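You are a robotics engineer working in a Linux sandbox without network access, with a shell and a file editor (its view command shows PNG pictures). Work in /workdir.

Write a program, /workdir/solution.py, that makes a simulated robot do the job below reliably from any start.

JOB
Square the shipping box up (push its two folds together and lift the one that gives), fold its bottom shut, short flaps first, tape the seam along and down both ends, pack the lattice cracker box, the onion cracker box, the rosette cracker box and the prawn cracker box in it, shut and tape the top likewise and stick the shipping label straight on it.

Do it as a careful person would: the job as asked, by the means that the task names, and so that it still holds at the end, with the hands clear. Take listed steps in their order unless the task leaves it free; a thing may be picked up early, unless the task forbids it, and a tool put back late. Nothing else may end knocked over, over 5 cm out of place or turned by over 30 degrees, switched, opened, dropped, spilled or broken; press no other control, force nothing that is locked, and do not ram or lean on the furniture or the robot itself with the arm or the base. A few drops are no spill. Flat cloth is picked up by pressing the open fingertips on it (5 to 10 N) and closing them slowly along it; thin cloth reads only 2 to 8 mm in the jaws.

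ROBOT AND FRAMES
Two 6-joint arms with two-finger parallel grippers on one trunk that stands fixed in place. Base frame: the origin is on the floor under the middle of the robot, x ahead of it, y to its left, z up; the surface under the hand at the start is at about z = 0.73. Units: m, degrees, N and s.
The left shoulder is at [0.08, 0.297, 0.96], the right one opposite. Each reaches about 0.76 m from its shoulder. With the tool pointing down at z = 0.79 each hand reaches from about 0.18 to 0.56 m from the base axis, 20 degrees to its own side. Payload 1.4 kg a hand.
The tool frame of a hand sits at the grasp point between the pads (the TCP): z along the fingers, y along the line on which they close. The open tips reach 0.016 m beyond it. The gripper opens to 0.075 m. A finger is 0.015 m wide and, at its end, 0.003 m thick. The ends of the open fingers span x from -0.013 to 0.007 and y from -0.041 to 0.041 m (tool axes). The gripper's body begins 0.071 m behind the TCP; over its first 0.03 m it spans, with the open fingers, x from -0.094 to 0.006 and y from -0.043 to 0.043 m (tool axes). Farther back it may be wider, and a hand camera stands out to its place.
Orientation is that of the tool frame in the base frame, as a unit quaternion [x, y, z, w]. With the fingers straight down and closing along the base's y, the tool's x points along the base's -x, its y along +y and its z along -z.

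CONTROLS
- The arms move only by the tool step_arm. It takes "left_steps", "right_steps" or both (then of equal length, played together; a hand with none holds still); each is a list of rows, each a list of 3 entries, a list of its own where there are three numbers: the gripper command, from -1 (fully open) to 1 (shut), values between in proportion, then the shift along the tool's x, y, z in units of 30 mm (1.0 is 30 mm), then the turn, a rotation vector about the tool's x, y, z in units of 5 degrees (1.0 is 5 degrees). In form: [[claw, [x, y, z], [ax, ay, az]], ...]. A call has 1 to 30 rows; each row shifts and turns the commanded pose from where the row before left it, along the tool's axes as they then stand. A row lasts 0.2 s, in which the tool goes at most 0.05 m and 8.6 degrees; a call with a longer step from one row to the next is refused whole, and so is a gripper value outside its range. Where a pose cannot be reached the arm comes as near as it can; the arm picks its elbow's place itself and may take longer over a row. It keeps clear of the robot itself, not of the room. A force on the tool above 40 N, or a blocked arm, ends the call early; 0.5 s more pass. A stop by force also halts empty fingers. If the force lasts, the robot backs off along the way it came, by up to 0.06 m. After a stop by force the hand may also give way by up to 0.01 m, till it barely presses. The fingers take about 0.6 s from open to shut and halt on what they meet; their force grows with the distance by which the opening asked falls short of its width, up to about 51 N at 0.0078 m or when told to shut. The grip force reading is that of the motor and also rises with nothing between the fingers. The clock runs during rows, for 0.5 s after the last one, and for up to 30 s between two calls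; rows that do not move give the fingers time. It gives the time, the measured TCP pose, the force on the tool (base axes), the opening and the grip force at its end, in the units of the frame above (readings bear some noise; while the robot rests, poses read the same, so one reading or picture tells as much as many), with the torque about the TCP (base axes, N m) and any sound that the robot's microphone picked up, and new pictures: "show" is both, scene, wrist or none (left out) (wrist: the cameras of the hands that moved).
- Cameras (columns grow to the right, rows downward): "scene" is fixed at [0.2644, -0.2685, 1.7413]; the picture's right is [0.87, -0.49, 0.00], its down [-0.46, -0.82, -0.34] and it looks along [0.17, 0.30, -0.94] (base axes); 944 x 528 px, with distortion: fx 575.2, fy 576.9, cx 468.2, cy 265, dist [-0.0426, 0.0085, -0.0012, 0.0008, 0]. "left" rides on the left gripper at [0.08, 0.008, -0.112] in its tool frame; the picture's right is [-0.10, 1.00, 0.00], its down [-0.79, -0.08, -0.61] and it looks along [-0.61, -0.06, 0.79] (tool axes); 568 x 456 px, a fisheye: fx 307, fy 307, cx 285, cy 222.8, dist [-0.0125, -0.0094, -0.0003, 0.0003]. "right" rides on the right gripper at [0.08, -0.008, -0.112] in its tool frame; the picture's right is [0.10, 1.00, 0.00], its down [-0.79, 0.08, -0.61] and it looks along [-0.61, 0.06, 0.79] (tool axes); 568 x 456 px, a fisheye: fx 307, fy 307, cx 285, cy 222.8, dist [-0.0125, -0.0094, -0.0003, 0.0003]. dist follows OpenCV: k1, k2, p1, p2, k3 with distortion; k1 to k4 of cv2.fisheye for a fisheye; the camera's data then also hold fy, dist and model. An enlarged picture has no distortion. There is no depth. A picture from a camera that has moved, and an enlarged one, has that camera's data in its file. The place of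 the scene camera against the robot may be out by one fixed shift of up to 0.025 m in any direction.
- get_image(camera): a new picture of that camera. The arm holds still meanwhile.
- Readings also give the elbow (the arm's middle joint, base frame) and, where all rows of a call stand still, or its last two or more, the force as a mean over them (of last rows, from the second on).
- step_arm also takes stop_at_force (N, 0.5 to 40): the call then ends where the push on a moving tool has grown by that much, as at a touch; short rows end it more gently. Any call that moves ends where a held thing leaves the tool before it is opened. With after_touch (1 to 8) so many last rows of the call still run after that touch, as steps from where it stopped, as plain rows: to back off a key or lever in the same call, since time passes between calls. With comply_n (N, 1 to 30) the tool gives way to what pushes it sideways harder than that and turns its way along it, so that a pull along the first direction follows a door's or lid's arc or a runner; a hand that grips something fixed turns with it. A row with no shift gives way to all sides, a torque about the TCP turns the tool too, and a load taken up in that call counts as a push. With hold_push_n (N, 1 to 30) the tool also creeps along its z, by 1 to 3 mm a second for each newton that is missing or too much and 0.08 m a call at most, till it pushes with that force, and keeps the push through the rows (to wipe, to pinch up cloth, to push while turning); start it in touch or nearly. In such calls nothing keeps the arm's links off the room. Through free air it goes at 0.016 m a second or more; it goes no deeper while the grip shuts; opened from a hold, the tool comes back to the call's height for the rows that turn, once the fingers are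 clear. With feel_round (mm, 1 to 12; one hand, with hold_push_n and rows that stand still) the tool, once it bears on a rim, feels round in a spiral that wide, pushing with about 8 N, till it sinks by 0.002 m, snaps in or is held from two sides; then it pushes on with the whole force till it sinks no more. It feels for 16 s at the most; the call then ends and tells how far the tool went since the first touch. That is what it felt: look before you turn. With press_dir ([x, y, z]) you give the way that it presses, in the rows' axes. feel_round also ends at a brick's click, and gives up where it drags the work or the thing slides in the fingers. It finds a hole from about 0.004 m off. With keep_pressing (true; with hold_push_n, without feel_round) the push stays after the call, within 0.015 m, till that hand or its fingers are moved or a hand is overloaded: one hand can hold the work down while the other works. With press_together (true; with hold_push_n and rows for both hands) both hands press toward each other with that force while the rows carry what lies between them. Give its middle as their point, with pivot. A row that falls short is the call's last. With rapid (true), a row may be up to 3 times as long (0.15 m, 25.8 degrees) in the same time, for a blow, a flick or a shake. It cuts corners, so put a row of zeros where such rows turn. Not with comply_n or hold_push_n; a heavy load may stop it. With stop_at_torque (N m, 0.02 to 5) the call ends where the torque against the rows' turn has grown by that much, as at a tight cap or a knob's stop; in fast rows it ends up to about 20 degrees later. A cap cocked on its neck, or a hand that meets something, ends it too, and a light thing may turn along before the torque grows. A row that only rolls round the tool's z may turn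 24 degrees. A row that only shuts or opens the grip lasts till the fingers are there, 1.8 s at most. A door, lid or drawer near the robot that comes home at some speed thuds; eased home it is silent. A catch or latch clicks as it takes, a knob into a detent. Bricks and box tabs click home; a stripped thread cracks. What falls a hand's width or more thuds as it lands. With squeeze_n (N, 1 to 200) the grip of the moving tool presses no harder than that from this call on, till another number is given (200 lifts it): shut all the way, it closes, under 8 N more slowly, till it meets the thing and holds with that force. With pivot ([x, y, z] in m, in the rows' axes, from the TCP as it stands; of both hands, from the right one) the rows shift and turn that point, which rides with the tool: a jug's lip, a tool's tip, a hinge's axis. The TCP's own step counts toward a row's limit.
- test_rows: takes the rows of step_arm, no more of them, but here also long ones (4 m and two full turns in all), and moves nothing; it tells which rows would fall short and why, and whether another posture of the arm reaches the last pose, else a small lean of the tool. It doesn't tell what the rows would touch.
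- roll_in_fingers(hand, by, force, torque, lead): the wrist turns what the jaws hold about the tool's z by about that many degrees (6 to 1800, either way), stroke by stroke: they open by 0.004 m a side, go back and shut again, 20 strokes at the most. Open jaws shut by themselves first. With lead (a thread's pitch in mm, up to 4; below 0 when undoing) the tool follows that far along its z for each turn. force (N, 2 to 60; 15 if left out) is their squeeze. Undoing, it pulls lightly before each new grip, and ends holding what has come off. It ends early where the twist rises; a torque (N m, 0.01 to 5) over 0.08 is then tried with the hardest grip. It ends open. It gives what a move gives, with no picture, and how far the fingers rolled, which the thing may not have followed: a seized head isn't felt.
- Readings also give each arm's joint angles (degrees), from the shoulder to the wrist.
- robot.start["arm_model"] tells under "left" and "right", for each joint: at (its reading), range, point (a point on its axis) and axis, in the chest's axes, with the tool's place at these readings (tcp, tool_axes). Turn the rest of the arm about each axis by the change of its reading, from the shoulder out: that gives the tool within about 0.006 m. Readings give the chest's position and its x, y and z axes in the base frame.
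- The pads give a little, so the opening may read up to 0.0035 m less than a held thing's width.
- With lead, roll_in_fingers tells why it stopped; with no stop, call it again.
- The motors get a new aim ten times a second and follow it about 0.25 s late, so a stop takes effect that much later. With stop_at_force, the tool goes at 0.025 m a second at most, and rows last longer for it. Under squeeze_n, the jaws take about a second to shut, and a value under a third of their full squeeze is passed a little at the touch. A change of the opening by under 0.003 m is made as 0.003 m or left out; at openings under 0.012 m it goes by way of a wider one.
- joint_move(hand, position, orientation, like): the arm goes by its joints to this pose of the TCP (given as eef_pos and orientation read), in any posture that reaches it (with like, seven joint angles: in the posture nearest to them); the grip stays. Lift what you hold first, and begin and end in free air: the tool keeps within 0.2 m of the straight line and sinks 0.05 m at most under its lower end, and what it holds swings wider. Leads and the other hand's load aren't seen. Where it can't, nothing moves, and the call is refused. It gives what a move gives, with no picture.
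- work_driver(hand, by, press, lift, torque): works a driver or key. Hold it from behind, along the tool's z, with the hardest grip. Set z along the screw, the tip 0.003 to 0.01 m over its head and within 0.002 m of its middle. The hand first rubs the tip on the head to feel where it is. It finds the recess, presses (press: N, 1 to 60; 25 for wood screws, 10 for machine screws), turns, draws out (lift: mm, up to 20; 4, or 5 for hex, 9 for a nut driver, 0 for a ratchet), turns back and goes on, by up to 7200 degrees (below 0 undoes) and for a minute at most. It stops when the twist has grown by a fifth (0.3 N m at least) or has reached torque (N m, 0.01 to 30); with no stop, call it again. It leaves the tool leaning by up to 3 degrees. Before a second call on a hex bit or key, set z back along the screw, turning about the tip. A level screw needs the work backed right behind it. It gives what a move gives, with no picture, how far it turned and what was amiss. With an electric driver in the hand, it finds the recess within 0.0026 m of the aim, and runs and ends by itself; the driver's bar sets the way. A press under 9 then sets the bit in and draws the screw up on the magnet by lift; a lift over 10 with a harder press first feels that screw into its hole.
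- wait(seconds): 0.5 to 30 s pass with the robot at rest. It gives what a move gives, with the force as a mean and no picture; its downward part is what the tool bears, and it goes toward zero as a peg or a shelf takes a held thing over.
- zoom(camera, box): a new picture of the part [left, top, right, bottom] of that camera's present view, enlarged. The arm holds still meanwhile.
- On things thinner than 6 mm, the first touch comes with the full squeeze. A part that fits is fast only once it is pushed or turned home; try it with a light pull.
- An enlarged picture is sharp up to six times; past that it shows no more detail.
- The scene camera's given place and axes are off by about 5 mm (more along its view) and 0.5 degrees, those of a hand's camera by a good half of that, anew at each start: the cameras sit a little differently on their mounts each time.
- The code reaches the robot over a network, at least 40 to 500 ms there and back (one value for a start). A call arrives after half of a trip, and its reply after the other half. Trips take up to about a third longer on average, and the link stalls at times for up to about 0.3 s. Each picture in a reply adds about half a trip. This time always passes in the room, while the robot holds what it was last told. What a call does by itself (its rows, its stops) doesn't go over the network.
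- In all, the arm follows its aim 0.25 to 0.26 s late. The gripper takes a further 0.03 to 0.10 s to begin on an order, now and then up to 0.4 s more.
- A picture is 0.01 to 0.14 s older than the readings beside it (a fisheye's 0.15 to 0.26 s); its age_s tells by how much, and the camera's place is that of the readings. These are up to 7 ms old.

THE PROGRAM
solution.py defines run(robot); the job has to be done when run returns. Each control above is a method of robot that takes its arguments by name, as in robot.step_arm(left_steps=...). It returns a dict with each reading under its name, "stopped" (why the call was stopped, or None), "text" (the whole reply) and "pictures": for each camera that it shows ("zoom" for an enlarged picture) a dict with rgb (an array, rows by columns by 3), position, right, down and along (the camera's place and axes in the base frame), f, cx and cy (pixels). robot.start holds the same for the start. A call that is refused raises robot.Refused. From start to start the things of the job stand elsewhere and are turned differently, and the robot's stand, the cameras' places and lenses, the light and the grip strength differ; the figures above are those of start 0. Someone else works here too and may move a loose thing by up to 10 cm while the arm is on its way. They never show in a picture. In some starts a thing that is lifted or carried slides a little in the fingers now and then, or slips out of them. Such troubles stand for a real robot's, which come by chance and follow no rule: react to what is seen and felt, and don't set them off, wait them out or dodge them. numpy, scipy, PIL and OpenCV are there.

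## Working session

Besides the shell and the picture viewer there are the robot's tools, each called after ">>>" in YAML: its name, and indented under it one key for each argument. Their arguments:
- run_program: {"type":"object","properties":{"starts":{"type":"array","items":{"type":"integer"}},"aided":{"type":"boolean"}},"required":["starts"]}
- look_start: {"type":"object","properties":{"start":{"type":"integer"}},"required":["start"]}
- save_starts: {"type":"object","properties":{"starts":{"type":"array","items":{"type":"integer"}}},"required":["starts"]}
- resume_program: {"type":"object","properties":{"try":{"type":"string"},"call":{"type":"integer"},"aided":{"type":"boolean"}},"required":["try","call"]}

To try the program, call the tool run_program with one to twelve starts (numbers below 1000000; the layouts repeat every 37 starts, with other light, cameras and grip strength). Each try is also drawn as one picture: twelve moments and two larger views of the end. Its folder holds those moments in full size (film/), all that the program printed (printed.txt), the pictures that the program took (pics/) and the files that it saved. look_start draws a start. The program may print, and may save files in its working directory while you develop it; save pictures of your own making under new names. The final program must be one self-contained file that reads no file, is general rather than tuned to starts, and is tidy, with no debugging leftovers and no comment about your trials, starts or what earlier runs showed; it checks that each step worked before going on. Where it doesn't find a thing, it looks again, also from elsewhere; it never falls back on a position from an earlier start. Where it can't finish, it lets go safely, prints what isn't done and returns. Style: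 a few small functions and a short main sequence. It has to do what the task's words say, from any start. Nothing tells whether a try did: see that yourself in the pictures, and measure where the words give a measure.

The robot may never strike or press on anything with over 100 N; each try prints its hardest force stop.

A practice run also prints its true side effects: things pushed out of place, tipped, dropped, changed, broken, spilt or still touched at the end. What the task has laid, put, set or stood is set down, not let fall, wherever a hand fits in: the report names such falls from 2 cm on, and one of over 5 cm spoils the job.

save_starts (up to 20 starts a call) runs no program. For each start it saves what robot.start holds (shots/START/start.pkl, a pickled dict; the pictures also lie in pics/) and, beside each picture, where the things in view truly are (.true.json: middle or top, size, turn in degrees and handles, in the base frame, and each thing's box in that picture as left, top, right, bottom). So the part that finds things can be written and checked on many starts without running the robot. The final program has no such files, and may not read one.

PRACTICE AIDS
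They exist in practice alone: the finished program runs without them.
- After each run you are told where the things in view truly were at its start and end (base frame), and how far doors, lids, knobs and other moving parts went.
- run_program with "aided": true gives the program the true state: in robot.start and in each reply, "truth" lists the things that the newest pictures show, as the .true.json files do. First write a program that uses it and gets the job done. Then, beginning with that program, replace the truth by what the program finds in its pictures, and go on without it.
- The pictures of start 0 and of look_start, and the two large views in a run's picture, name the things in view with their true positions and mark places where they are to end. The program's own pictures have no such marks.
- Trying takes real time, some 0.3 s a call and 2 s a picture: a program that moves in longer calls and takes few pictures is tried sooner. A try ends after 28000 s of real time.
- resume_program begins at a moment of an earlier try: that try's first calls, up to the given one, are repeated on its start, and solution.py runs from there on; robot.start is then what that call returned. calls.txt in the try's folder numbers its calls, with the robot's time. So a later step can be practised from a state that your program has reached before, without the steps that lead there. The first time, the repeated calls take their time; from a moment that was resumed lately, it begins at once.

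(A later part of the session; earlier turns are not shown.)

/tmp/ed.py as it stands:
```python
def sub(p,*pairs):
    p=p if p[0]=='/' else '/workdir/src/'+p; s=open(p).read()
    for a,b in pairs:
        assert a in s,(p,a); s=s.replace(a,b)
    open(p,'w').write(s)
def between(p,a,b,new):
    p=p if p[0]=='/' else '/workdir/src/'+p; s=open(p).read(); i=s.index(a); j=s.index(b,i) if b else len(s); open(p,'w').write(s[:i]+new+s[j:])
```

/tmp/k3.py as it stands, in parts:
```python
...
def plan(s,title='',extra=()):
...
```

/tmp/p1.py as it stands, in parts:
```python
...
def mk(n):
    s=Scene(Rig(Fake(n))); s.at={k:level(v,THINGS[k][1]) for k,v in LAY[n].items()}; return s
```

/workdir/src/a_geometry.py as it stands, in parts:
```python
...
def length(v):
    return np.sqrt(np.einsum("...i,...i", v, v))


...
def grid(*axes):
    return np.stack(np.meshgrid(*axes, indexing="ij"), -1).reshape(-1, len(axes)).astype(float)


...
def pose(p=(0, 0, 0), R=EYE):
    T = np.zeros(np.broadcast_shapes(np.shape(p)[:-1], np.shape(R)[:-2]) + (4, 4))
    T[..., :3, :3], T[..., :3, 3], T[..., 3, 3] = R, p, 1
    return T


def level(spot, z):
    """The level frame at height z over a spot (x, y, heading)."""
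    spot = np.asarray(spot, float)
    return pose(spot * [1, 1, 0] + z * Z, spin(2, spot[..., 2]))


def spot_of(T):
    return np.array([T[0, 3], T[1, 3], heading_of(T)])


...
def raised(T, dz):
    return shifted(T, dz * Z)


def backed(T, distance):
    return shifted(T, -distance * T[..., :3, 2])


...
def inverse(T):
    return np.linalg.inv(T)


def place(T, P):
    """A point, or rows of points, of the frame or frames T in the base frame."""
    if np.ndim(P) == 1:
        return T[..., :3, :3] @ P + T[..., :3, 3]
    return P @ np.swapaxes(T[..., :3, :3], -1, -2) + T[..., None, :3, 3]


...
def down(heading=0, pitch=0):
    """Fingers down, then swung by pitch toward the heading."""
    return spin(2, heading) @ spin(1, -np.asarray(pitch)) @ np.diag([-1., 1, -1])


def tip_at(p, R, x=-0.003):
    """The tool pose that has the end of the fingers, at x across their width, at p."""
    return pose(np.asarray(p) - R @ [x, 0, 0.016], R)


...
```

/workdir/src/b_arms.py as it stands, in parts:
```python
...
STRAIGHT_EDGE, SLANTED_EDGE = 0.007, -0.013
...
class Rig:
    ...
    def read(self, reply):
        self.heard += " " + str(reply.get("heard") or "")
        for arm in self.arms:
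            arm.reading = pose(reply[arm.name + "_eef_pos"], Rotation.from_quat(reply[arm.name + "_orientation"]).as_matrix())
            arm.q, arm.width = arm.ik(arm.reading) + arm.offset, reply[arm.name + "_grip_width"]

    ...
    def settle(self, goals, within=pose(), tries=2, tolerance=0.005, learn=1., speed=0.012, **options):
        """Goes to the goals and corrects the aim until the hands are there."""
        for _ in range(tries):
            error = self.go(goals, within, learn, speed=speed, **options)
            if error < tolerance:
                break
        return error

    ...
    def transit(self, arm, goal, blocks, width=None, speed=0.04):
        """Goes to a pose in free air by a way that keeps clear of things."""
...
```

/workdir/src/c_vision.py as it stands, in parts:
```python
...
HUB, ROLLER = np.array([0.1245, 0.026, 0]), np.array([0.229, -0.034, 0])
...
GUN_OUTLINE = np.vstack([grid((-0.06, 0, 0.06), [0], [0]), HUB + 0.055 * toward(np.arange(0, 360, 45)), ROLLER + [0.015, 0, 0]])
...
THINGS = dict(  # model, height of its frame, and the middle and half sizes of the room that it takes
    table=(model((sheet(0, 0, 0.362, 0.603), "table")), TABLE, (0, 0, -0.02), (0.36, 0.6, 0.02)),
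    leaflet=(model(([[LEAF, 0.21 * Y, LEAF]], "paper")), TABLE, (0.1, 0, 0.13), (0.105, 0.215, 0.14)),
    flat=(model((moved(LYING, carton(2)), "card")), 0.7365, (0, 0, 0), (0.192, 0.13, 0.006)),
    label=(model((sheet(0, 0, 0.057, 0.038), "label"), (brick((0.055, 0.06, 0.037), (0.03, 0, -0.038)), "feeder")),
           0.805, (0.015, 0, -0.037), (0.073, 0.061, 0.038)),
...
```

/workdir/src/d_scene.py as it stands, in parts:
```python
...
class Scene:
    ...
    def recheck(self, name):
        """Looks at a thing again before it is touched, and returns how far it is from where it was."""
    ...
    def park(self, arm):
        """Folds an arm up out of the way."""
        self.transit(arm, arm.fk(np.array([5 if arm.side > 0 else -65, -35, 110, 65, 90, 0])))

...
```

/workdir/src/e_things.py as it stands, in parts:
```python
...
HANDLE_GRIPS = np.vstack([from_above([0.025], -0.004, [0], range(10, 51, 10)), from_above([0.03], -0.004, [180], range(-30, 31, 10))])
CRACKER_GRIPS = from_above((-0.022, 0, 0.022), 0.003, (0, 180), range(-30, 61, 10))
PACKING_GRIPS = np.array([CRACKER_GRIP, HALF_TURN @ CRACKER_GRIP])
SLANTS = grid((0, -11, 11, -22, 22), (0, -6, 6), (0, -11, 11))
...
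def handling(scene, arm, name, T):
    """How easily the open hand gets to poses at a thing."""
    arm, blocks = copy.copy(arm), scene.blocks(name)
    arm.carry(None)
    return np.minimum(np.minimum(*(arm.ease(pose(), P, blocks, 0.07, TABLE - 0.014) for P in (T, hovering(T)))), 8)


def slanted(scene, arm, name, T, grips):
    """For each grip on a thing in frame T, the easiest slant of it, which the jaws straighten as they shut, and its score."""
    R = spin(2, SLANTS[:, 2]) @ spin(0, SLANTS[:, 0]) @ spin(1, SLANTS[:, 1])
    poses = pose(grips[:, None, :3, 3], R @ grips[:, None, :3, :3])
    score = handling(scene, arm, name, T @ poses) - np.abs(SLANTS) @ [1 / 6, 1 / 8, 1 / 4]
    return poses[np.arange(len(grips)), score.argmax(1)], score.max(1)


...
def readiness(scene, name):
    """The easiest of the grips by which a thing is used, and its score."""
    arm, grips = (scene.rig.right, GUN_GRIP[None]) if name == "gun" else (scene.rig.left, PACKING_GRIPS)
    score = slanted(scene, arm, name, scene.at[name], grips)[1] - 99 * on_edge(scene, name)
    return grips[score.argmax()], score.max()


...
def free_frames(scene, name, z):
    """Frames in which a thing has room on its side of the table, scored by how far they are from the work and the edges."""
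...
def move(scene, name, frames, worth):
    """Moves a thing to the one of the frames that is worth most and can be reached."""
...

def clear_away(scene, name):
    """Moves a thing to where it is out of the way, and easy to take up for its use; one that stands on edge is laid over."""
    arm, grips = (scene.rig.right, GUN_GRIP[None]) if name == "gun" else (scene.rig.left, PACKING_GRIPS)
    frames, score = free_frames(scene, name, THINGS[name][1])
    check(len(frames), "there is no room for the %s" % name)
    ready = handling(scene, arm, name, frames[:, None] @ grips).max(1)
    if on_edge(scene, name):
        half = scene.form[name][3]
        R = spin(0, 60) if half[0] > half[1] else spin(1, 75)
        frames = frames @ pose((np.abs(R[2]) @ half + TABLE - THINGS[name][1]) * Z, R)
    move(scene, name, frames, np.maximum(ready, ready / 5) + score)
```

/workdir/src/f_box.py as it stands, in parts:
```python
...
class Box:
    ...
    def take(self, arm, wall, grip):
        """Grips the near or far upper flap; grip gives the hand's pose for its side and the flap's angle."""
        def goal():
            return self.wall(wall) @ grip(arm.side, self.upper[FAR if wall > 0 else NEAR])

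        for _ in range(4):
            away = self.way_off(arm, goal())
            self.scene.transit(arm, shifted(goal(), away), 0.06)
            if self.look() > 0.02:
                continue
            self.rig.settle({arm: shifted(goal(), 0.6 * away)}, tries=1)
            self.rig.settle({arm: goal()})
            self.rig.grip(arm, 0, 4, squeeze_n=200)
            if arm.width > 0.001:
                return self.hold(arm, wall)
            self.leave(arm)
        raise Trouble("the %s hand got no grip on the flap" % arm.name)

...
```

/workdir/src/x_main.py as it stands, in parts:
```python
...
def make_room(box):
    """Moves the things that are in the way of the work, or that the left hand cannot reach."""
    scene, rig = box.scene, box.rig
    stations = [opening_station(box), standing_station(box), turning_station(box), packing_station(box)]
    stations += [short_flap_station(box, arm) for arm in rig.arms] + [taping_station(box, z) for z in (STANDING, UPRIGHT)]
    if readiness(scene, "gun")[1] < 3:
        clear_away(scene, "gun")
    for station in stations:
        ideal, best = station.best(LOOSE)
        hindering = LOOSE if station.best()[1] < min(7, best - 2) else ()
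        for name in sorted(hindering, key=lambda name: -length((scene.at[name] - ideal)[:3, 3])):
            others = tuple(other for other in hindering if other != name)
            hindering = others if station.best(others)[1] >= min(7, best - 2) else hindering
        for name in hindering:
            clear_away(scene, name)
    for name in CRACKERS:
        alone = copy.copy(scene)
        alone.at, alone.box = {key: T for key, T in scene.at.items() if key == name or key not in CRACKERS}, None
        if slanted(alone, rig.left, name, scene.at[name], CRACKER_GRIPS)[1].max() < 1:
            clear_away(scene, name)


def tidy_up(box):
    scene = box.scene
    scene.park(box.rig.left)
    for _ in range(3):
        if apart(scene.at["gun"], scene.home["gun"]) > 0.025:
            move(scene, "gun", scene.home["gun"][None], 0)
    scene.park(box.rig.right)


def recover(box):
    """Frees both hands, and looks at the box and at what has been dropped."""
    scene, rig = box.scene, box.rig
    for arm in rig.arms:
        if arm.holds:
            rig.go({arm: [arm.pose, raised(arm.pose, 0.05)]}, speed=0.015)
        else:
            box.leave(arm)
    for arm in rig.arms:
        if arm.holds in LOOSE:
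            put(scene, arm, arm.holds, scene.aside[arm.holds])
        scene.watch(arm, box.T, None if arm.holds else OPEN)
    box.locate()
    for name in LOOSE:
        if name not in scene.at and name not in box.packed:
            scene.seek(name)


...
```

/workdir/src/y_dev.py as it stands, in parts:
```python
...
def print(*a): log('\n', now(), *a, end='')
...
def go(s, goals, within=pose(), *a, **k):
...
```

View /workdir/pics/a.png

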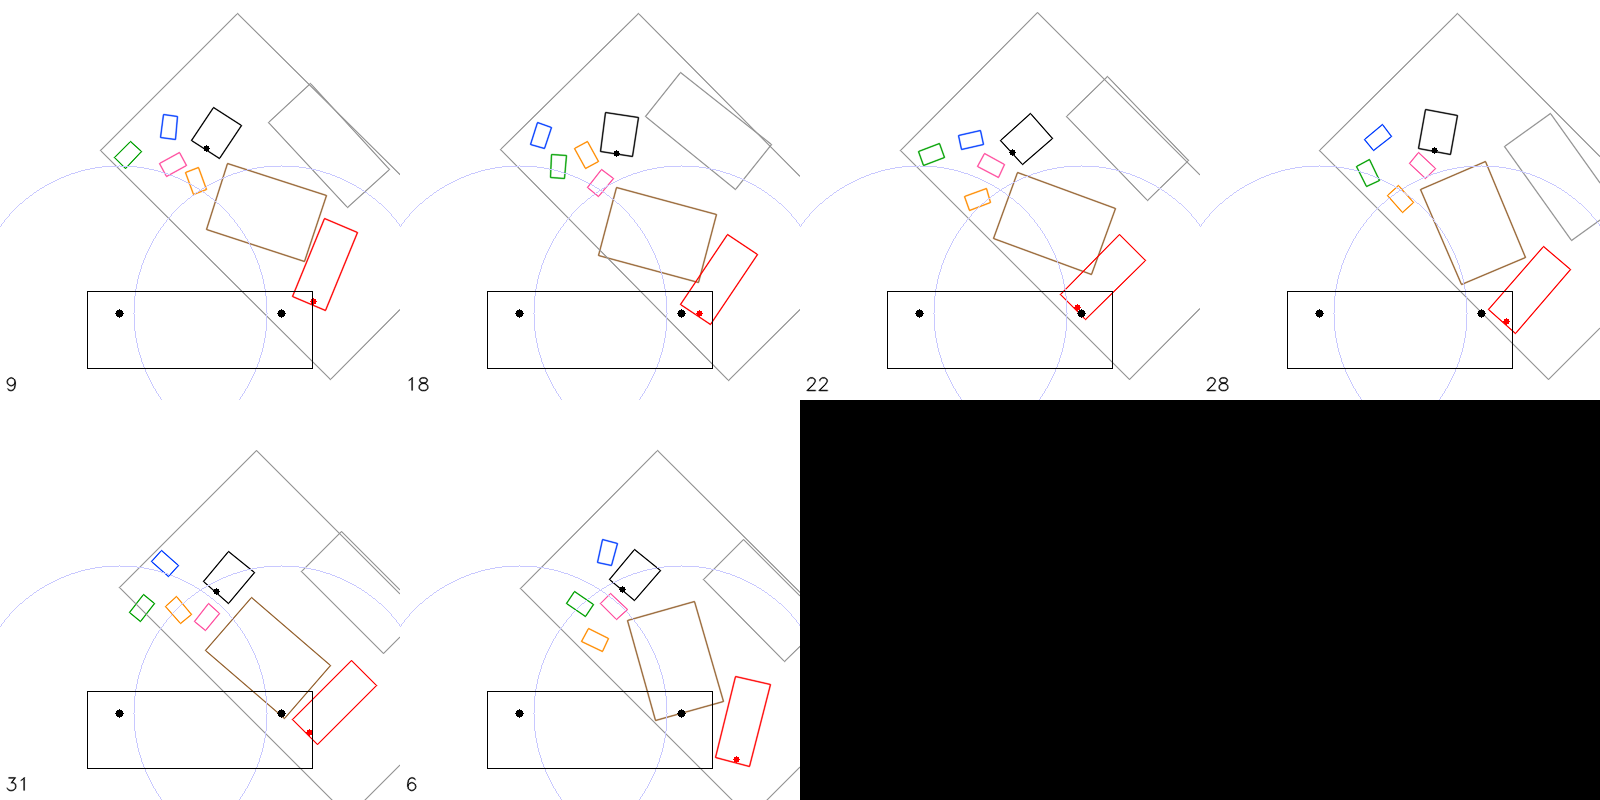

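```bash
cd /workdir; cat > /tmp/e5.py <<'E'
exec(open('/tmp/ed.py').read())
sub('e_things.py',("def clear_away(",'''def next_drag(scene):
    """The frames on the shortest free way that brings the gun's handle within reach, and the pose for pressing on its hub."""
    right, G, blocks = scene.rig.right, scene.at["gun"], scene.blocks("gun")
    steps = grid(*[np.arange(-0.16, 0.17, 0.02)] * 2, range(-60, 76, 15))
    frames = level(spot_of(G @ pose(HUB)) + steps * np.linspace(0, 1, 5)[:, None, None], G[2, 3]) @ pose(-HUB)
    room = scene.room(frames, GUN_OUTLINE[3:], ("gun",), -0.01)
    cost = length(steps * [40, 40, 0.04]) + np.maximum(np.minimum(room[0, 0], 5) - room.min(0), 0)
    frames, cost = frames[:, cost < 12], cost[cost < 12]
    score = handling(scene, right, "gun", frames[-1, :, None] @ HANDLE_GRIPS[::2]).max(1) - cost
    plans = [(i, right.ease(frames[:, i, None], HUB_PRESSES, blocks, 0.05).min(0)) for i in np.argsort(-score)[:30]]
    i, ease = max(plans, key=lambda plan: score[plan[0]] + min(plan[1].max(), 6))
    return frames[:, i], HUB_PRESSES[ease.argmax()]


def drag_gun(scene):
    """Drags the gun, under two fingertips, from where its handle cannot be reached."""
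    rig, right = scene.rig, scene.rig.right
    frames, press = next_drag(scene)
    scene.transit(right, frames[0] @ backed(press, 0.05), 0.05)
    if scene.recheck("gun") < 0.03:
        frames = frames @ inverse(frames[0]) @ scene.at["gun"]
        rig.settle({right: raised(press, 0.015)}, frames[0])
        for G in frames:
            rig.go({right: (press, -14 * Z)}, G, 0.7, touching=[right], speed=0.008)
        rig.settle({right: (press, -14 * Z)}, frames[-1], learn=0.7, touching=[right])
        scene.at["gun"] = level(spot_of(right.pose @ inverse(press)), frames[0, 2, 3])
        rig.go({right: [right.pose, backed(right.pose, 0.06)]}, speed=0.015)
        scene.recheck("gun")


def clear_away('''),
("""    frames, score = free_frames(scene, name, THINGS[name][1])
""","""    if name == "gun" and slanted(scene, arm, name, scene.at[name], HANDLE_GRIPS)[1].max() < -1:
        return drag_gun(scene)
    frames, score = free_frames(scene, name, THINGS[name][1])
"""),
("PACKING_GRIPS = ","HUB_PRESSES = tip_at(HUB + 0.026 * Z, down(*grid(range(0, 360, 20), (-8, 4, 16)).T), STRAIGHT_EDGE)\nPACKING_GRIPS = "))
sub('x_main.py',("""    if readiness(scene, "gun")[1] < 3:
        clear_away(scene, "gun")
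""","""    for _ in range(4):
        if readiness(scene, "gun")[1] < 3:
            clear_away(scene, "gun")
"""))
E
python3 /tmp/e5.py; cat > /tmp/t4.py <<'E'
exec(open('/tmp/p1.py').read())
for n in range(37):
    s=mk(n); r=s.rig.right; h=slanted(s,r,'gun',s.at['gun'],HANDLE_GRIPS)[1].max()
    if h<3:
        t=time.time(); F,p=next_drag(s); print(n,'%.0f'%h,spot_of(F[0]),spot_of(F[-1]),'press',r.ease(F,p,s.blocks('gun'),0.05).round(),'room',s.room(F,GUN_OUTLINE[3:],('gun',),-0.01).round(),end=' '); s.at['gun']=F[-1]; print('%.0f'%slanted(s,r,'gun',s.at['gun'],HANDLE_GRIPS)[1].max(),'%.0f'%readiness(s,'gun')[1],'%.1fs'%(time.time()-t))
E
python3 /tmp/t4.py
```

```text
9 -0 [  0.155  -0.44  -22.   ] [ 0.153 -0.493 -7.   ] press [37. 38. 40. 41. 42.] room [ 5.  7.  9. 11. 14.] 8 3 0.3s
18 -15 [  0.107  -0.4   -34.   ] [ 0.108 -0.517 11.   ] press [30. 30. 31. 30. 27.] room [ 9. 10. 12. 16. 18.] 8 8 0.3s
22 -16 [  0.123  -0.325 -45.   ] [ 0.116 -0.512 15.   ] press [22. 25. 29. 26. 21.] room [ 4.  5. 10. 19. 20.] 8 8 0.2s
28 -13 [  0.073  -0.43  -41.   ] [  0.057  -0.513 -11.   ] press [24. 29. 33. 32. 28.] room [19. 19. 20. 20. 22.] 8 7 0.2s
31 -7 [  0.03   -0.443 -45.   ] [  0.009  -0.506 -15.   ] press [32. 31. 31. 31. 32.] room [18. 18. 18. 19. 19.] 8 6 0.2s
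```

```bash
cd /workdir; cat > /tmp/e6.py <<'E'
exec(open('/tmp/ed.py').read())
between('e_things.py','def next_drag','def clear_away','''def next_drag(scene, worth):
    """The frames on a short, free way to a frame of the gun that is worth much, and the pose for pressing on its hub."""
    right, G, blocks = scene.rig.right, scene.at["gun"], scene.blocks("gun")
    frames = level(spot_of(G @ pose(HUB)) + GUN_STEPS * np.linspace(0, 1, 5)[:, None, None], G[2, 3]) @ pose(-HUB)
    room = scene.room(frames, GUN_OUTLINE[3:], ("gun",), -0.01)
    cost = length(GUN_STEPS * [40, 40, 0.04]) + 2 * np.maximum(np.minimum(room[0, 0], 4) - room.min(0), 0)
    frames, cost = frames[:, cost < 12], cost[cost < 12]
    score = worth(frames[-1]) - cost
    plans = [(i, right.ease(frames[:, i, None], HUB_PRESSES, blocks, 0.05).min(0)) for i in np.argsort(-score)[:30]]
    i, ease = max(plans, key=lambda plan: score[plan[0]] + min(plan[1].max(), 6))
    return frames[:, i], HUB_PRESSES[ease.argmax()]


def drag_gun(scene, worth):
    """Drags the gun under two fingertips, for its handle cannot be reached under the trunk."""
    rig, right = scene.rig, scene.rig.right
    frames, press = next_drag(scene, worth)
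    scene.transit(right, frames[0] @ backed(press, 0.05), 0.05)
    if scene.recheck("gun") < 0.03:
        frames = frames @ inverse(frames[0]) @ scene.at["gun"]
        rig.settle({right: raised(press, 0.015)}, frames[0])
        for G in frames:
            rig.go({right: (press, -14 * Z)}, G, 0.7, touching=[right], speed=0.008)
        rig.settle({right: (press, -14 * Z)}, frames[-1], learn=0.7, touching=[right])
        scene.at["gun"] = level(spot_of(right.pose @ inverse(press)), frames[0, 2, 3])
        rig.go({right: [right.pose, backed(right.pose, 0.06)]}, speed=0.015)
        scene.recheck("gun")


def handle_reach(scene, frames):
    return handling(scene, scene.rig.right, "gun", frames[:, None] @ HANDLE_GRIPS[::2]).max(1)


''')
sub('e_things.py',("""    if name == "gun" and slanted(scene, arm, name, scene.at[name], HANDLE_GRIPS)[1].max() < -1:
        return drag_gun(scene)
""","""    if name == "gun" and slanted(scene, arm, name, scene.at[name], HANDLE_GRIPS)[1].max() < 1:
        return drag_gun(scene, lambda frames: handle_reach(scene, frames))
"""),("PACKING_GRIPS = ","GUN_STEPS = grid(*[np.arange(-0.16, 0.17, 0.02)] * 2, range(-60, 61, 15))\nPACKING_GRIPS = "))
between('x_main.py','def tidy_up','def recover','''def tidy_up(box):
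    """Puts the gun back, as near to where it lay as there is room."""
    scene, home = box.scene, box.scene.home["gun"]

    def nearness(frames):
        return -100 * length(place(frames, GUN_OUTLINE) - place(home, GUN_OUTLINE)).mean(-1)

    scene.park(box.rig.left)
    frames = level(spot_of(home) + GUN_STEPS, home[2, 3])
    frames = frames[scene.room(frames, GUN_OUTLINE[3:], ("gun",), 0) > 2]
    frames = frames[handle_reach(scene, frames) > 3]
    frames = frames[np.argsort(-nearness(frames))[:20]]
    for _ in range(3):
        if len(frames) and nearness(scene.at["gun"]) < nearness(frames[0]) - 2.5:
            move(scene, "gun", frames, nearness(frames))
    if nearness(scene.at["gun"]) < -4 and handle_reach(scene, home[None])[0] < 3:
        drag_gun(scene, nearness)
    scene.park(box.rig.right)


''')
E
python3 /tmp/e6.py; dev/b.sh 2
```

```text
(no output)
```

>>> run_program:
  starts: [9,18,22,28,31,6]
  aided: true

```text
start 9: the program ran to its end; ended at 237 s after 138 calls; force stops 0; side effects: none; picture: runs/117_start9/film.png
truly, at the start (base frame, m): lattice cracker box middle [0.551, 0.015, 0.749], turned -160.0 degrees; shipping box inside top [0.417, -0.156, 0.813], turned -108.0 degrees; onion cracker box middle [0.649, 0.267, 0.749], turned 136.0 degrees; rosette cracker box middle [0.613, 0.101, 0.749], turned -60.0 degrees; prawn cracker box middle [0.752, 0.114, 0.749], turned -6.0 degrees; shipping label middle [0.718, -0.053, 0.805], turned -123.0 degrees; shipping box front bottom flap middle [0.373, -0.141, 0.732], turned to 0.0 degrees (shut 90.0, open 0.0); shipping box left bottom flap middle [0.386, -0.114, 0.738], turned to 0.0 degrees (shut 90.0, open 0.0); shipping box back bottom flap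 middle [0.324, -0.293, 0.741], turned to 0.0 degrees (shut 90.0, open 0.0); shipping box left wall middle [0.469, -0.141, 0.738], turned to 2.0 degrees (shut 90.0, open 0.0); shipping box back wall middle [0.411, -0.321, 0.741], turned to 178.0 degrees (shut 90.0, open 0.0); shipping box left top flap middle [0.552, -0.167, 0.738], turned to 0.0 degrees (shut 90.0, open 0.0); shipping box front top flap middle [0.547, -0.197, 0.732], turned to 0.0 degrees (shut 90.0, open 0.0); shipping box back top flap middle [0.498, -0.349, 0.741], turned to 0.0 degrees (shut 90.0, open 0.0); red tape gun middle [0.248, -0.459, 0.759], turned -22.0 degrees
truly, at the end (base frame, m): shipping box middle [0.332, -0.12, 0.861], turned -51.0 degrees; lattice cracker box middle [0.551, 0.015, 0.749], turned -160.0 degrees; shipping box inside top [0.396, -0.069, 0.906], turned -51.0 degrees; onion cracker box middle [0.649, 0.267, 0.749], turned 136.0 degrees; rosette cracker box middle [0.613, 0.101, 0.749], turned -60.0 degrees; prawn cracker box middle [0.752, 0.114, 0.749], turned -6.0 degrees; shipping label middle [0.718, -0.053, 0.805], turned -123.0 degrees; shipping box left bottom flap middle [0.343, -0.051, 0.949], turned to 0.3 degrees (shut 90.0, open 0.0); shipping box front bottom flap middle [0.332, -0.12, 0.953], turned to 0.3 degrees (shut 90.0, open 0.0); shipping box back bottom flap middle [0.489, -0.159, 0.953], turned to 0.9 degrees (shut 90.0, open 0.0); shipping box right bottom flap middle [0.479, -0.227, 0.949], turned to -0.0 degrees (shut 90.0, open 0.0); shipping box left wall middle [0.343, -0.051, 0.861], turned to 36.6 degrees (shut 90.0, open 0.0); shipping box back wall middle [0.49, -0.158, 0.861], turned to 143.4 degrees (shut 90.0, open 0.0);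 red tape gun middle [0.097, -0.546, 0.759], turned -32.0 degrees; shipping box right wall middle [0.479, -0.227, 0.861], turned to 36.6 degrees (shut 90.0, open 0.0); shipping box left top flap middle [0.343, -0.051, 0.774], turned to -1.1 degrees (shut 90.0, open 0.0)
truly, parts that move: shipping box front bottom flap turns from 90 (shut) to 0 (open) degrees: 0 at the start, 0 to 0.3 on the way, 0.3 at the end; shipping box left bottom flap turns from 90 (shut) to 0 (open) degrees: 0 at the start, 0 to 0.4 on the way, 0.3 at the end; shipping box back bottom flap turns from 90 (shut) to 0 (open) degrees: 0 at the start, -5.9 to 1.3 on the way, 0.9 at the end; shipping box left wall turns from 90 (shut) to 0 (open) degrees: 2 at the start, 2 to 39.9 on the way, 36.6 at the end; shipping box back wall turns from 90 (shut) to 0 (open) degrees: 178 at the start, 140.1 to 178 on the way, 143.4 at the end; shipping box left top flap turns from 90 (shut) to 0 (open) degrees: 0 at the start, -1.1 to 0 on the way, -1.1 at the end; shipping box front top flap turns from 90 (shut) to 0 (open) degrees: 0 at the start, 0 to 1.4 on the way, 1.4 at the end; shipping box back top flap turns from 90 (shut) to 0 (open) degrees: 0 at the start, 0 to 0 on the way, 0 at the end

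start 18: the program ran to its end; ended at 361 s after 189 calls; force stops 0; side effects: none; picture: runs/117_start18/film.png
truly, at the start (base frame, m): shipping box middle [0.372, -0.134, 0.732], turned -105.0 degrees; lattice cracker box middle [0.649, 0.049, 0.749], turned 28.0 degrees; shipping box inside top [0.329, -0.123, 0.813], turned -105.0 degrees; onion cracker box middle [0.606, 0.154, 0.749], turned 176.0 degrees; rosette cracker box middle [0.545, -0.001, 0.749], turned -39.0 degrees; prawn cracker box middle [0.719, 0.219, 0.749], turned 163.0 degrees; shipping label middle [0.709, -0.069, 0.805], turned -98.0 degrees; shipping box left wall middle [0.38, -0.105, 0.738], turned to 2.0 degrees (shut 90.0, open 0.0); shipping box back wall middle [0.331, -0.289, 0.741], turned to 178.0 degrees (shut 90.0, open 0.0); shipping box front top flap middle [0.461, -0.158, 0.732], turned to 0.0 degrees (shut 90.0, open 0.0); shipping box left top flap middle [0.464, -0.127, 0.738], turned to 0.0 degrees (shut 90.0, open 0.0); shipping box back top flap middle [0.42, -0.312, 0.741], turned to 0.0 degrees (shut 90.0, open 0.0); shipping box front bottom flap middle [0.284, -0.111, 0.732], turned to 0.0 degrees (shut 90.0, open 0.0); shipping box left bottom flap middle [0.295, -0.083, 0.738], turned to 0.0 degrees (shut 90.0, open 0.0); shipping box back bottom flap middle [0.243, -0.265, 0.741], turned to 0.0 degrees (shut 90.0, open 0.0); red tape gun middle [0.194, -0.438, 0.759], turned -34.0 degrees
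truly, at the end (base frame, m): shipping box middle [0.36, -0.085, 0.861], turned -51.0 degrees; lattice cracker box middle [0.649, 0.049, 0.749], turned 28.0 degrees; shipping box inside top [0.423, -0.033, 0.906], turned -51.0 degrees; onion cracker box middle [0.606, 0.154, 0.749], turned 176.0 degrees; rosette cracker box middle [0.529, 0.085, 0.749], turned 59.0 degrees; prawn cracker box middle [0.719, 0.219, 0.749], turned 163.0 degrees; shipping label middle [0.709, -0.069, 0.805], turned -98.0 degrees; shipping box left bottom flap middle [0.371, -0.013, 0.949], turned to 0.3 degrees (shut 90.0, open 0.0); shipping box back bottom flap middle [0.52, -0.115, 0.953], turned to 0.2 degrees (shut 90.0, open 0.0); shipping box front bottom flap middle [0.36, -0.084, 0.953], turned to 0.2 degrees (shut 90.0, open 0.0); shipping box right bottom flap middle [0.509, -0.186, 0.949], turned to 0.1 degrees (shut 90.0, open 0.0); shipping box left wall middle [0.371, -0.013, 0.861], turned to 38.9 degrees (shut 90.0, open 0.0); shipping box back wall middle [0.52, -0.114, 0.861], turned to 141.1 degrees (shut 90.0, open 0.0); red tape gun middle [0.196, -0.439, 0.759], turned -23.0 degrees; shipping box right wall middle [0.51, -0.186, 0.861], turned to 38.9 degrees (shut 90.0, open 0.0); shipping box left top flap middle [0.371, -0.012, 0.774], turned to -1.1 degrees (shut 90.0, open 0.0)
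truly, parts that move: shipping box left wall turns from 90 (shut) to 0 (open) degrees: 2 at the start, 2 to 41.1 on the way, 38.9 at the end; shipping box back wall turns from 90 (shut) to 0 (open) degrees: 178 at the start, 138.9 to 178 on the way, 141.1 at the end; shipping box front top flap turns from 90 (shut) to 0 (open) degrees: 0 at the start, 0 to 0.1 on the way, 0.1 at the end; shipping box left top flap turns from 90 (shut) to 0 (open) degrees: 0 at the start, -1.1 to 0 on the way, -1.1 at the end; shipping box back top flap turns from 90 (shut) to 0 (open) degrees: 0 at the start, 0 to 0.5 on the way, 0.2 at the end; shipping box front bottom flap turns from 90 (shut) to 0 (open) degrees: 0 at the start, 0 to 0.3 on the way, 0.2 at the end; shipping box left bottom flap turns from 90 (shut) to 0 (open) degrees: 0 at the start, 0 to 0.4 on the way, 0.3 at the end; shipping box back bottom flap turns from 90 (shut) to 0 (open) degrees: 0 at the start, -5.4 to 0.2 on the way, 0.2 at the end

start 22: the program ran to its end; ended at 334 s after 183 calls; force stops 0; side effects: none; picture: runs/117_start22/film.png
truly, at the start (base frame, m): shipping box middle [0.422, -0.126, 0.732], turned -110.0 degrees; lattice cracker box middle [0.483, 0.083, 0.749], turned 109.0 degrees; shipping box inside top [0.38, -0.111, 0.813], turned -110.0 degrees; onion cracker box middle [0.65, 0.254, 0.749], turned -69.0 degrees; rosette cracker box middle [0.61, 0.033, 0.749], turned -117.0 degrees; prawn cracker box middle [0.703, 0.107, 0.749], turned 103.0 degrees; shipping label middle [0.696, -0.087, 0.805], turned -138.0 degrees; shipping box back bottom flap middle [0.282, -0.246, 0.741], turned to 0.0 degrees (shut 90.0, open 0.0); shipping box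 front bottom flap middle [0.336, -0.096, 0.732], turned to 0.0 degrees (shut 90.0, open 0.0); shipping box back wall middle [0.368, -0.277, 0.741], turned to 178.0 degrees (shut 90.0, open 0.0); shipping box left bottom flap middle [0.35, -0.068, 0.738], turned to 0.0 degrees (shut 90.0, open 0.0); shipping box left wall middle [0.432, -0.098, 0.738], turned to 2.0 degrees (shut 90.0, open 0.0); shipping box back top flap middle [0.454, -0.308, 0.741], turned to 0.0 degrees (shut 90.0, open 0.0); shipping box front top flap middle [0.508, -0.157, 0.732], turned to 0.0 degrees (shut 90.0, open 0.0); shipping box left top flap middle [0.514, -0.127, 0.738], turned to 0.0 degrees (shut 90.0, open 0.0); red tape gun middle [0.201, -0.379, 0.759], turned -45.0 degrees
truly, at the end (base frame, m): shipping box middle [0.36, -0.095, 0.861], turned -50.0 degrees; lattice cracker box middle [0.597, 0.171, 0.749], turned -150.0 degrees; shipping box inside top [0.423, -0.043, 0.906], turned -50.0 degrees; onion cracker box middle [0.65, 0.254, 0.749], turned -69.0 degrees; rosette cracker box middle [0.595, 0.082, 0.749], turned 178.0 degrees; prawn cracker box middle [0.712, 0.105, 0.749], turned 111.0 degrees; shipping label middle [0.696, -0.087, 0.805], turned -138.0 degrees; shipping box left bottom flap middle [0.37, -0.022, 0.949], turned to 0.3 degrees (shut 90.0, open 0.0); shipping box back bottom flap middle [0.52, -0.121, 0.953], turned to -0.3 degrees (shut 90.0, open 0.0); shipping box front bottom flap middle [0.36, -0.095, 0.953], turned to 0.1 degrees (shut 90.0, open 0.0); shipping box right bottom flap middle [0.51, -0.195, 0.949], turned to -0.0 degrees (shut 90.0, open 0.0); shipping box left wall middle [0.37, -0.022, 0.861], turned to 39.7 degrees (shut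 90.0, open 0.0); shipping box back wall middle [0.52, -0.121, 0.861], turned to 140.3 degrees (shut 90.0, open 0.0); shipping box right wall middle [0.51, -0.195, 0.861], turned to 39.7 degrees (shut 90.0, open 0.0); red tape gun middle [0.213, -0.423, 0.759], turned -46.0 degrees; shipping box left top flap middle [0.37, -0.021, 0.774], turned to -0.9 degrees (shut 90.0, open 0.0)
truly, parts that move: shipping box back bottom flap turns from 90 (shut) to 0 (open) degrees: 0 at the start, -5.9 to 0 on the way, -0.3 at the end; shipping box front bottom flap turns from 90 (shut) to 0 (open) degrees: 0 at the start, 0 to 0.1 on the way, 0.1 at the end; shipping box back wall turns from 90 (shut) to 0 (open) degrees: 178 at the start, 139.1 to 178 on the way, 140.3 at the end; shipping box left bottom flap turns from 90 (shut) to 0 (open) degrees: 0 at the start, 0 to 0.4 on the way, 0.3 at the end; shipping box left wall turns from 90 (shut) to 0 (open) degrees: 2 at the start, 2 to 40.9 on the way, 39.7 at the end; shipping box back top flap turns from 90 (shut) to 0 (open) degrees: 0 at the start, 0 to 0.5 on the way, 0.4 at the end; shipping box front top flap turns from 90 (shut) to 0 (open) degrees: 0 at the start, 0 to 2.1 on the way, 2.1 at the end; shipping box left top flap turns from 90 (shut) to 0 (open) degrees: 0 at the start, -0.9 to 0.6 on the way, -0.9 at the end

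start 28: the program ran to its end; ended at 396 s after 233 calls; force stops 0; side effects: none; picture: runs/117_start28/film.png
truly, at the start (base frame, m): lattice cracker box middle [0.485, -0.002, 0.749], turned -139.0 degrees; shipping box inside top [0.452, -0.198, 0.813], turned -157.0 degrees; onion cracker box middle [0.581, 0.117, 0.749], turned 26.0 degrees; rosette cracker box middle [0.609, -0.083, 0.749], turned -133.0 degrees; prawn cracker box middle [0.712, 0.082, 0.749], turned 128.0 degrees; shipping label middle [0.719, -0.138, 0.805], turned -101.0 degrees; shipping box back wall middle [0.322, -0.301, 0.741], turned to 178.0 degrees (shut 90.0, open 0.0); shipping box back bottom flap middle [0.287, -0.217, 0.741], turned to 0.0 degrees (shut 90.0, open 0.0); shipping box back top flap middle [0.358, -0.385, 0.741], turned to 0.0 degrees (shut 90.0, open 0.0); shipping box right bottom flap middle [0.26, -0.232, 0.735], turned to -0.0 degrees (shut 90.0, open 0.0); shipping box left wall middle [0.497, -0.227, 0.738], turned to 2.0 degrees (shut 90.0, open 0.0); shipping box front bottom flap middle [0.434, -0.155, 0.732], turned to 0.0 degrees (shut 90.0, open 0.0); shipping box left bottom flap middle [0.463, -0.147, 0.738], turned to 0.0 degrees (shut 90.0, open 0.0); shipping box front top flap middle [0.505, -0.323, 0.732], turned to 0.0 degrees (shut 90.0, open 0.0); shipping box left top flap middle [0.531, -0.308, 0.738], turned to 0.0 degrees (shut 90.0, open 0.0); red tape gun middle [0.155, -0.478, 0.759], turned -41.0 degrees
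truly, at the end (base frame, m): shipping box middle [0.381, -0.126, 0.861], turned -19.0 degrees; lattice cracker box middle [0.677, 0.205, 0.749], turned 151.0 degrees; shipping box inside top [0.408, -0.048, 0.906], turned -19.0 degrees; onion cracker box middle [0.58, 0.12, 0.749], turned 25.0 degrees; rosette cracker box middle [0.621, 0.055, 0.749], turned -149.0 degrees; prawn cracker box middle [0.712, 0.082, 0.749], turned 128.0 degrees; shipping label middle [0.719, -0.138, 0.805], turned -101.0 degrees; shipping box left bottom flap middle [0.355, -0.066, 0.949], turned to 0.2 degrees (shut 90.0, open 0.0); shipping box front bottom flap middle [0.381, -0.125, 0.953], turned to 0.4 degrees (shut 90.0, open 0.0); shipping box back bottom flap middle [0.537, -0.084, 0.953], turned to 0.7 degrees (shut 90.0, open 0.0); shipping box left wall middle [0.355, -0.066, 0.861], turned to 33.3 degrees (shut 90.0, open 0.0); shipping box right bottom flap middle [0.564, -0.144, 0.949], turned to -1.4 degrees (shut 90.0, open 0.0); shipping box back wall middle [0.538, -0.083, 0.861], turned to 146.7 degrees (shut 90.0, open 0.0); red tape gun middle [0.162, -0.503, 0.759], turned -35.0 degrees; shipping box right wall middle [0.564, -0.143, 0.861], turned to 33.3 degrees (shut 90.0, open 0.0); shipping box left top flap middle [0.355, -0.065, 0.774], turned to -1.0 degrees (shut 90.0, open 0.0)
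truly, parts that move: shipping box back wall turns from 90 (shut) to 0 (open) degrees: 178 at the start, 141.1 to 178 on the way, 146.7 at the end; shipping box back bottom flap turns from 90 (shut) to 0 (open) degrees: 0 at the start, -7.2 to 2.9 on the way, 0.7 at the end; shipping box back top flap turns from 90 (shut) to 0 (open) degrees: 0 at the start, 0 to 0.5 on the way, 0.4 at the end; shipping box right bottom flap turns from 90 (shut) to 0 (open) degrees: -0 at the start, -1.4 to -0 on the way, -1.4 at the end; shipping box left wall turns from 90 (shut) to 0 (open) degrees: 2 at the start, 2 to 38.9 on the way, 33.3 at the end; shipping box front bottom flap turns from 90 (shut) to 0 (open) degrees: 0 at the start, 0 to 0.4 on the way, 0.4 at the end; shipping box left bottom flap turns from 90 (shut) to 0 (open) degrees: 0 at the start, 0 to 0.4 on the way, 0.2 at the end; shipping box front top flap turns from 90 (shut) to 0 (open) degrees: 0 at the start, 0 to 0.5 on the way, 0.5 at the end

start 31: the program ran to its end; ended at 1585 s after 984 calls; force stops 7, the hardest at 40 N; side effects: none; picture: runs/117_start31/film.png
truly, at the start (base frame, m): shipping box middle [0.318, -0.192, 0.732], turned -131.0 degrees; lattice cracker box middle [0.444, 0.08, 0.749], turned -140.0 degrees; shipping box inside top [0.285, -0.162, 0.813], turned -131.0 degrees; onion cracker box middle [0.452, 0.215, 0.749], turned 143.0 degrees; rosette cracker box middle [0.418, -0.026, 0.749], turned -40.0 degrees; prawn cracker box middle [0.615, 0.13, 0.749], turned 49.0 degrees; shipping label middle [0.554, -0.097, 0.805], turned -130.0 degrees; shipping box left top flap middle [0.404, -0.226, 0.738], turned to 0.0 degrees (shut 90.0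, open 0.0); shipping box front top flap middle [0.387, -0.251, 0.732], turned to 0.0 degrees (shut 90.0, open 0.0); shipping box left wall middle [0.338, -0.169, 0.738], turned to 2.0 degrees (shut 90.0, open 0.0); shipping box left bottom flap middle [0.272, -0.112, 0.738], turned to 0.0 degrees (shut 90.0, open 0.0); shipping box front bottom flap middle [0.249, -0.132, 0.732], turned to 0.0 degrees (shut 90.0, open 0.0); shipping box back top flap middle [0.283, -0.372, 0.741], turned to 0.0 degrees (shut 90.0, open 0.0); shipping box back wall middle [0.214, -0.313, 0.741], turned to 178.0 degrees (shut 90.0, open 0.0); label feeder middle [0.574, -0.113, 0.767], turned -130.0 degrees; shipping box right top flap middle [0.26, -0.393, 0.735], turned to -0.0 degrees (shut 90.0, open 0.0)
truly, at the end (base frame, m): shipping box middle [0.402, -0.203, 0.732], turned -124.0 degrees; lattice cracker box middle [0.528, 0.273, 0.749], turned 151.0 degrees; shipping box inside top [0.365, -0.178, 0.814], turned -124.0 degrees; onion cracker box middle [0.531, 0.172, 0.749], turned 151.0 degrees; rosette cracker box middle [0.454, 0.006, 0.749], turned -50.0 degrees; prawn cracker box middle [0.615, 0.13, 0.749], turned 49.0 degrees; shipping label middle [0.555, -0.096, 0.805], turned -130.0 degrees; shipping box right wall middle [0.295, -0.36, 0.735], turned to 2.0 degrees (shut 90.0, open 0.0); shipping box back wall middle [0.312, -0.335, 0.741], turned to 178.0 degrees (shut 90.0, open 0.0); label feeder middle [0.575, -0.113, 0.767], turned -130.0 degrees; shipping box back bottom flap middle [0.237, -0.284, 0.741], turned to 0.0 degrees (shut 90.0, open 0.0); shipping box right top flap middle [0.368, -0.409, 0.735], turned to -0.0 degrees (shut 90.0, open 0.0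); shipping box back top flap middle [0.388, -0.386, 0.742], turned to -1.0 degrees (shut 90.0, open 0.0); shipping box left bottom flap middle [0.347, -0.129, 0.738], turned to 0.4 degrees (shut 90.0, open 0.0); shipping box left wall middle [0.419, -0.178, 0.738], turned to 2.0 degrees (shut 90.0, open 0.0); shipping box front bottom flap middle [0.326, -0.152, 0.732], turned to -0.0 degrees (shut 90.0, open 0.0)
truly, parts that move: shipping box left top flap turns from 90 (shut) to 0 (open) degrees: 0 at the start, 0 to 0.4 on the way, 0.3 at the end; shipping box front top flap turns from 90 (shut) to 0 (open) degrees: 0 at the start, 0 to 0.1 on the way, 0 at the end; shipping box left wall turns from 90 (shut) to 0 (open) degrees: 2 at the start, 2 to 2 on the way, 2 at the end; shipping box left bottom flap turns from 90 (shut) to 0 (open) degrees: 0 at the start, 0 to 0.4 on the way, 0.4 at the end; shipping box front bottom flap turns from 90 (shut) to 0 (open) degrees: 0 at the start, -0.1 to 0.1 on the way, -0 at the end; shipping box back top flap turns from 90 (shut) to 0 (open) degrees: 0 at the start, -1.3 to 0 on the way, -1 at the end; shipping box back wall turns from 90 (shut) to 0 (open) degrees: 178 at the start, 178 to 178 on the way, 178 at the end; shipping box right top flap turns from 90 (shut) to 0 (open) degrees: -0 at the start, -0 to -0 on the way, -0 at the end

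start 6: the program ran to its end; ended at 2848 s after 2182 calls; force stops 2, the hardest at 41 N; side effects: none; picture: runs/117_start6/film.png
truly, at the start (base frame, m): lattice cracker box middle [0.333, 0.018, 0.749], turned -116.0 degrees; shipping box inside top [0.32, -0.213, 0.813], turned -164.0 degrees; onion cracker box middle [0.468, 0.074, 0.749], turned -124.0 degrees; rosette cracker box middle [0.457, -0.051, 0.749], turned -135.0 degrees; prawn cracker box middle [0.656, -0.026, 0.749], turned 165.0 degrees; shipping label middle [0.562, -0.119, 0.805], turned -130.0 degrees; shipping box left top flap middle [0.385, -0.332, 0.738], turned to 0.0 degrees (shut 90.0, open 0.0); shipping box left wall middle [0.361, -0.247, 0.738], turned to 2.0 degrees (shut 90.0, open 0.0); shipping box front top flap middle [0.357, -0.344, 0.732], turned to 0.0 degrees (shut 90.0, open 0.0); shipping box left bottom flap middle [0.338, -0.163, 0.738], turned to 0.0 degrees (shut 90.0, open 0.0); shipping box front bottom flap middle [0.308, -0.168, 0.732], turned to 0.0 degrees (shut 90.0, open 0.0); shipping box back wall middle [0.178, -0.299, 0.741], turned to 178.0 degrees (shut 90.0, open 0.0); shipping box back top flap middle [0.203, -0.387, 0.741], turned to 0.0 degrees (shut 90.0, open 0.0); shipping box back bottom flap middle [0.154, -0.211, 0.741], turned to 0.0 degrees (shut 90.0, open 0.0); shipping box right bottom flap middle [0.126, -0.223, 0.735], turned to -0.0 degrees (shut 90.0, open 0.0); label feeder middle [0.582, -0.136, 0.767], turned -130.0 degrees
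truly, at the end (base frame, m): shipping box middle [0.423, -0.25, 0.732], turned -120.0 degrees; lattice cracker box middle [0.333, 0.018, 0.749], turned -116.0 degrees; shipping box inside top [0.385, -0.227, 0.813], turned -120.0 degrees; onion cracker box middle [0.468, 0.074, 0.749], turned -124.0 degrees; rosette cracker box middle [0.53, 0.194, 0.749], turned 156.0 degrees; prawn cracker box middle [0.656, -0.026, 0.749], turned 165.0 degrees; shipping label middle [0.563, -0.119, 0.805], turned -131.0 degrees; shipping box right wall middle [0.327, -0.414, 0.735], turned to 2.0 degrees (shut 90.0, open 0.0); shipping box right bottom flap middle [0.252, -0.37, 0.735], turned to -0.0 degrees (shut 90.0, open 0.0); shipping box left bottom flap middle [0.363, -0.18, 0.738], turned to 0.2 degrees (shut 90.0, open 0.0); shipping box left wall middle [0.438, -0.224, 0.738], turned to 2.0 degrees (shut 90.0, open 0.0); shipping box back wall middle [0.343, -0.388, 0.741], turned to 178.0 degrees (shut 90.0, open 0.0); label feeder middle [0.583, -0.136, 0.767], turned -130.0 degrees; shipping box back bottom flap middle [0.264, -0.342, 0.741], turned to 0.1 degrees (shut 90.0, open 0.0); shipping box front bottom flap middle [0.344, -0.204, 0.732], turned to 0.1 degrees (shut 90.0, open 0.0); shipping box back top flap middle [0.421, -0.434, 0.742], turned to -0.6 degrees (shut 90.0, open 0.0)
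truly, parts that move: shipping box left top flap turns from 90 (shut) to 0 (open) degrees: 0 at the start, -0.5 to 0.4 on the way, 0.2 at the end; shipping box left wall turns from 90 (shut) to 0 (open) degrees: 2 at the start, 2 to 2 on the way, 2 at the end; shipping box front top flap turns from 90 (shut) to 0 (open) degrees: 0 at the start, 0 to 0.1 on the way, 0 at the end; shipping box left bottom flap turns from 90 (shut) to 0 (open) degrees: 0 at the start, 0 to 0.4 on the way, 0.2 at the end; shipping box front bottom flap turns from 90 (shut) to 0 (open) degrees: 0 at the start, -0.1 to 0.1 on the way, 0.1 at the end; shipping box back wall turns from 90 (shut) to 0 (open) degrees: 178 at the start, 178 to 178 on the way, 178 at the end; shipping box back top flap turns from 90 (shut) to 0 (open) degrees: 0 at the start, -1.7 to 0 on the way, -0.6 at the end; shipping box back bottom flap turns from 90 (shut) to 0 (open) degrees: 0 at the start, 0 to 0.1 on the way, 0.1 at the end
```

```bash
cd /workdir
for s in 18 22 28; do echo "--- $s"; sed -n '1,/== 1 /p' runs/117_start$s/log.txt | sed 's/\[[lr] gap[^]]*\]//g' | cut -c1-330 | tail -n +2| head -8; done; for s in 31 6; do echo "--- $s"; grep -E 'Trouble|^==' runs/117_start$s/log.txt | cut -c1-140 | head -8;  sed -n '/== 1 /,$p' runs/117_start$s/log.txt | sed 's/\[[lr] gap[^]]*\]//g; s/2\[[-0-9,]*\]//g' | cut -c1-200 | grep -A1 prise | head -5; done
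```

```text
--- 18
 tab (0.495,-0.301,-44); fla -1,7/1; lea ; lab -5,16/1; gun 11,8/-3; lat -7,15/2; oni -9,14/0; ros -4,13/2; pra -10,16/1;
== 0 make_room #55 t=100 gun 7,-1/1; gun 23,-88/42;
 #69 take l ros 8 ros -6,14/2; w54 True
 #76 put ros (0.525,0.100,60) ros -8,13/1;
== 1 unfold #84 t=174 spot (0.452,-0.184,-98) 4
--- 22
 tab (0.498,-0.308,-45); fla 2,0/-0; lea ; lab 3,3/0; gun 12,2/-4; lat 2,3/-1; oni 3,5/1; ros 5,2/-1; pra 3,3/-0;
== 0 make_room #55 t=90 gun 6,-2/-1; gun -7,-125/57;
 #70 take l lat 8 lat 5,1/-0; w54 True
 #77 put lat (0.600,0.175,-150) lat -0,6/0;
 #86 take r ros 7 ros 4,3/-0; w54 True
 #96 put ros (0.600,0.075,180) ros 4,2/1;
 #108 take l pra -6 pra 3,3/-0; pra 5,5/0; w75 False
== 1 unfold #120 t=229 spot (0.464,-0.160,-98) 11
--- 28
 tab (0.495,-0.384,-46); fla -2,-2/-1; lab 0,-3/-0; gun 87,60/-49; lat 1,-3/-1; oni 3,-2/-0; ros 3,-4/-1; pra 4,-3/-1; lea ;
== 0 make_room #55 t=88 gun 68,55/-41; gun 52,47/-33; gun 55,49/-34; gun -1,-3/-0; gun 1,-1/-1; gun 0,-1/-1;
 #90 take l lat 8 lat -0,-3/-1; w54 True
 #98 put lat (0.675,0.200,150) lat 4,-0/-0;
 #107 take r ros 8 ros 2,-3/-1; w54 True
 #116 put ros (0.625,0.050,-150) ros 3,-3/-1;
== 1 unfold #126 t=228 spot (0.440,-0.232,-116) 12
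--- 31
== 0 make_room #55 t=94 gun False; gun -9,3/-1; gun -7,4/-1; gun -10,2/-0; gun -9,3/-0; gun False; gun -9,4/-1; gun -8,4/-1; gun False; gun 
== 1 unfold #137 t=244 spot (0.392,-0.220,-116) -10
 #541 Trouble: the flat box would not open unfold
== 51 recover #541 t=780
== 101 unfold #554 t=795 spot (0.392,-0.220,-116) -10 SHORT 555 l (row 13: arm can't take that pose from this posture; short by 0.011 m and 
 #649 Trouble: the flat box would not open unfold
== 151 recover #649 t=980
== 201 unfold #663 t=996 spot (0.392,-0.220,-116) -10
 #261 prise (0.335,-0.246,-128) mv4  75 T e-5,0,-0/-1 l-1,0,-2 r0,-0,1  SHORT 262 r (row 1: arm would meet robot's body; short by 0.011 m and 6.0 degrees)  SHORT 263 r (row 1: arm would meet robot's b
 #299 prise (0.335,-0.246,-128) mv1 3[-0,0,-0,-0] 83/17 T e-5,-0,1/-0 l-2,-1,-1 r1,1,1  spot (0.392,-0.220,-116) -10
 #305 slide (0.300,-0.299,-128) mv64  46/86 T e-10,1,-0/-0 l2,2,-1 r0,-1,1 
--
 #424 prise (0.352,-0.249,-132) mv8  93 T e-2,4,0/-0 l-1,-0,-1 r0,1,1  SHORT 425 r (row 1: arm would meet robot's body; short by 0.01 m and 6.0 degrees) SHORT 426 r (row 1: arm would meet robot's body
--- 6
== 0 make_room #61 t=127
== 1 unfold #79 t=165 spot (0.392,-0.304,-116) -8
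 #921 Trouble: the flat box would not open unfold
== 51 recover #921 t=1085
== 101 unfold #934 t=1100 spot (0.392,-0.304,-116) -8
 #1264 Trouble: the flat box would not open unfold
== 151 recover #1264 t=1589 SHORT 1271 r (row 4: joint 4 at its end (1 is at shoulder); short by 0.008 m and 3.0 degrees) [r gap128/56 q-21,
== 201 unfold #1278 t=1604 spot (0.392,-0.304,-116) -8
 #215 prise (0.391,-0.309,-124) mv2 3[-0,-0,-0,-0] 85 T e0,2,0/0 l-1,-1,-1 r-1,1,-1  SHORT 219 r (row 6: arm would meet robot's body; short by 0.01 m and 0.0 degrees) SHORT 220 r (row 5: arm would mee
 #245 prise (0.390,-0.312,-124) mv3 3[0,-0,0,1] 89/90 T e1,2,1/-0 l-4,-1,-2 r0,0,0  spot (0.392,-0.304,-116) -8
 #252 slide (0.388,-0.310,-123) mv3  96 T e-1,4,-0/-0 l-0,1,-2 r1,0,-2 
--
 #435 prise (0.360,-0.294,-120) mv3 3[-0,-0,-0,0] 92 T e2,4,0/-0 l-3,-2,-2 r-0,1,-1  SHORT 438 r (row 6: arm would meet robot's body; short by 0.006 m and 0.0 degrees) SHORT 439 r (row 5: arm would me
```

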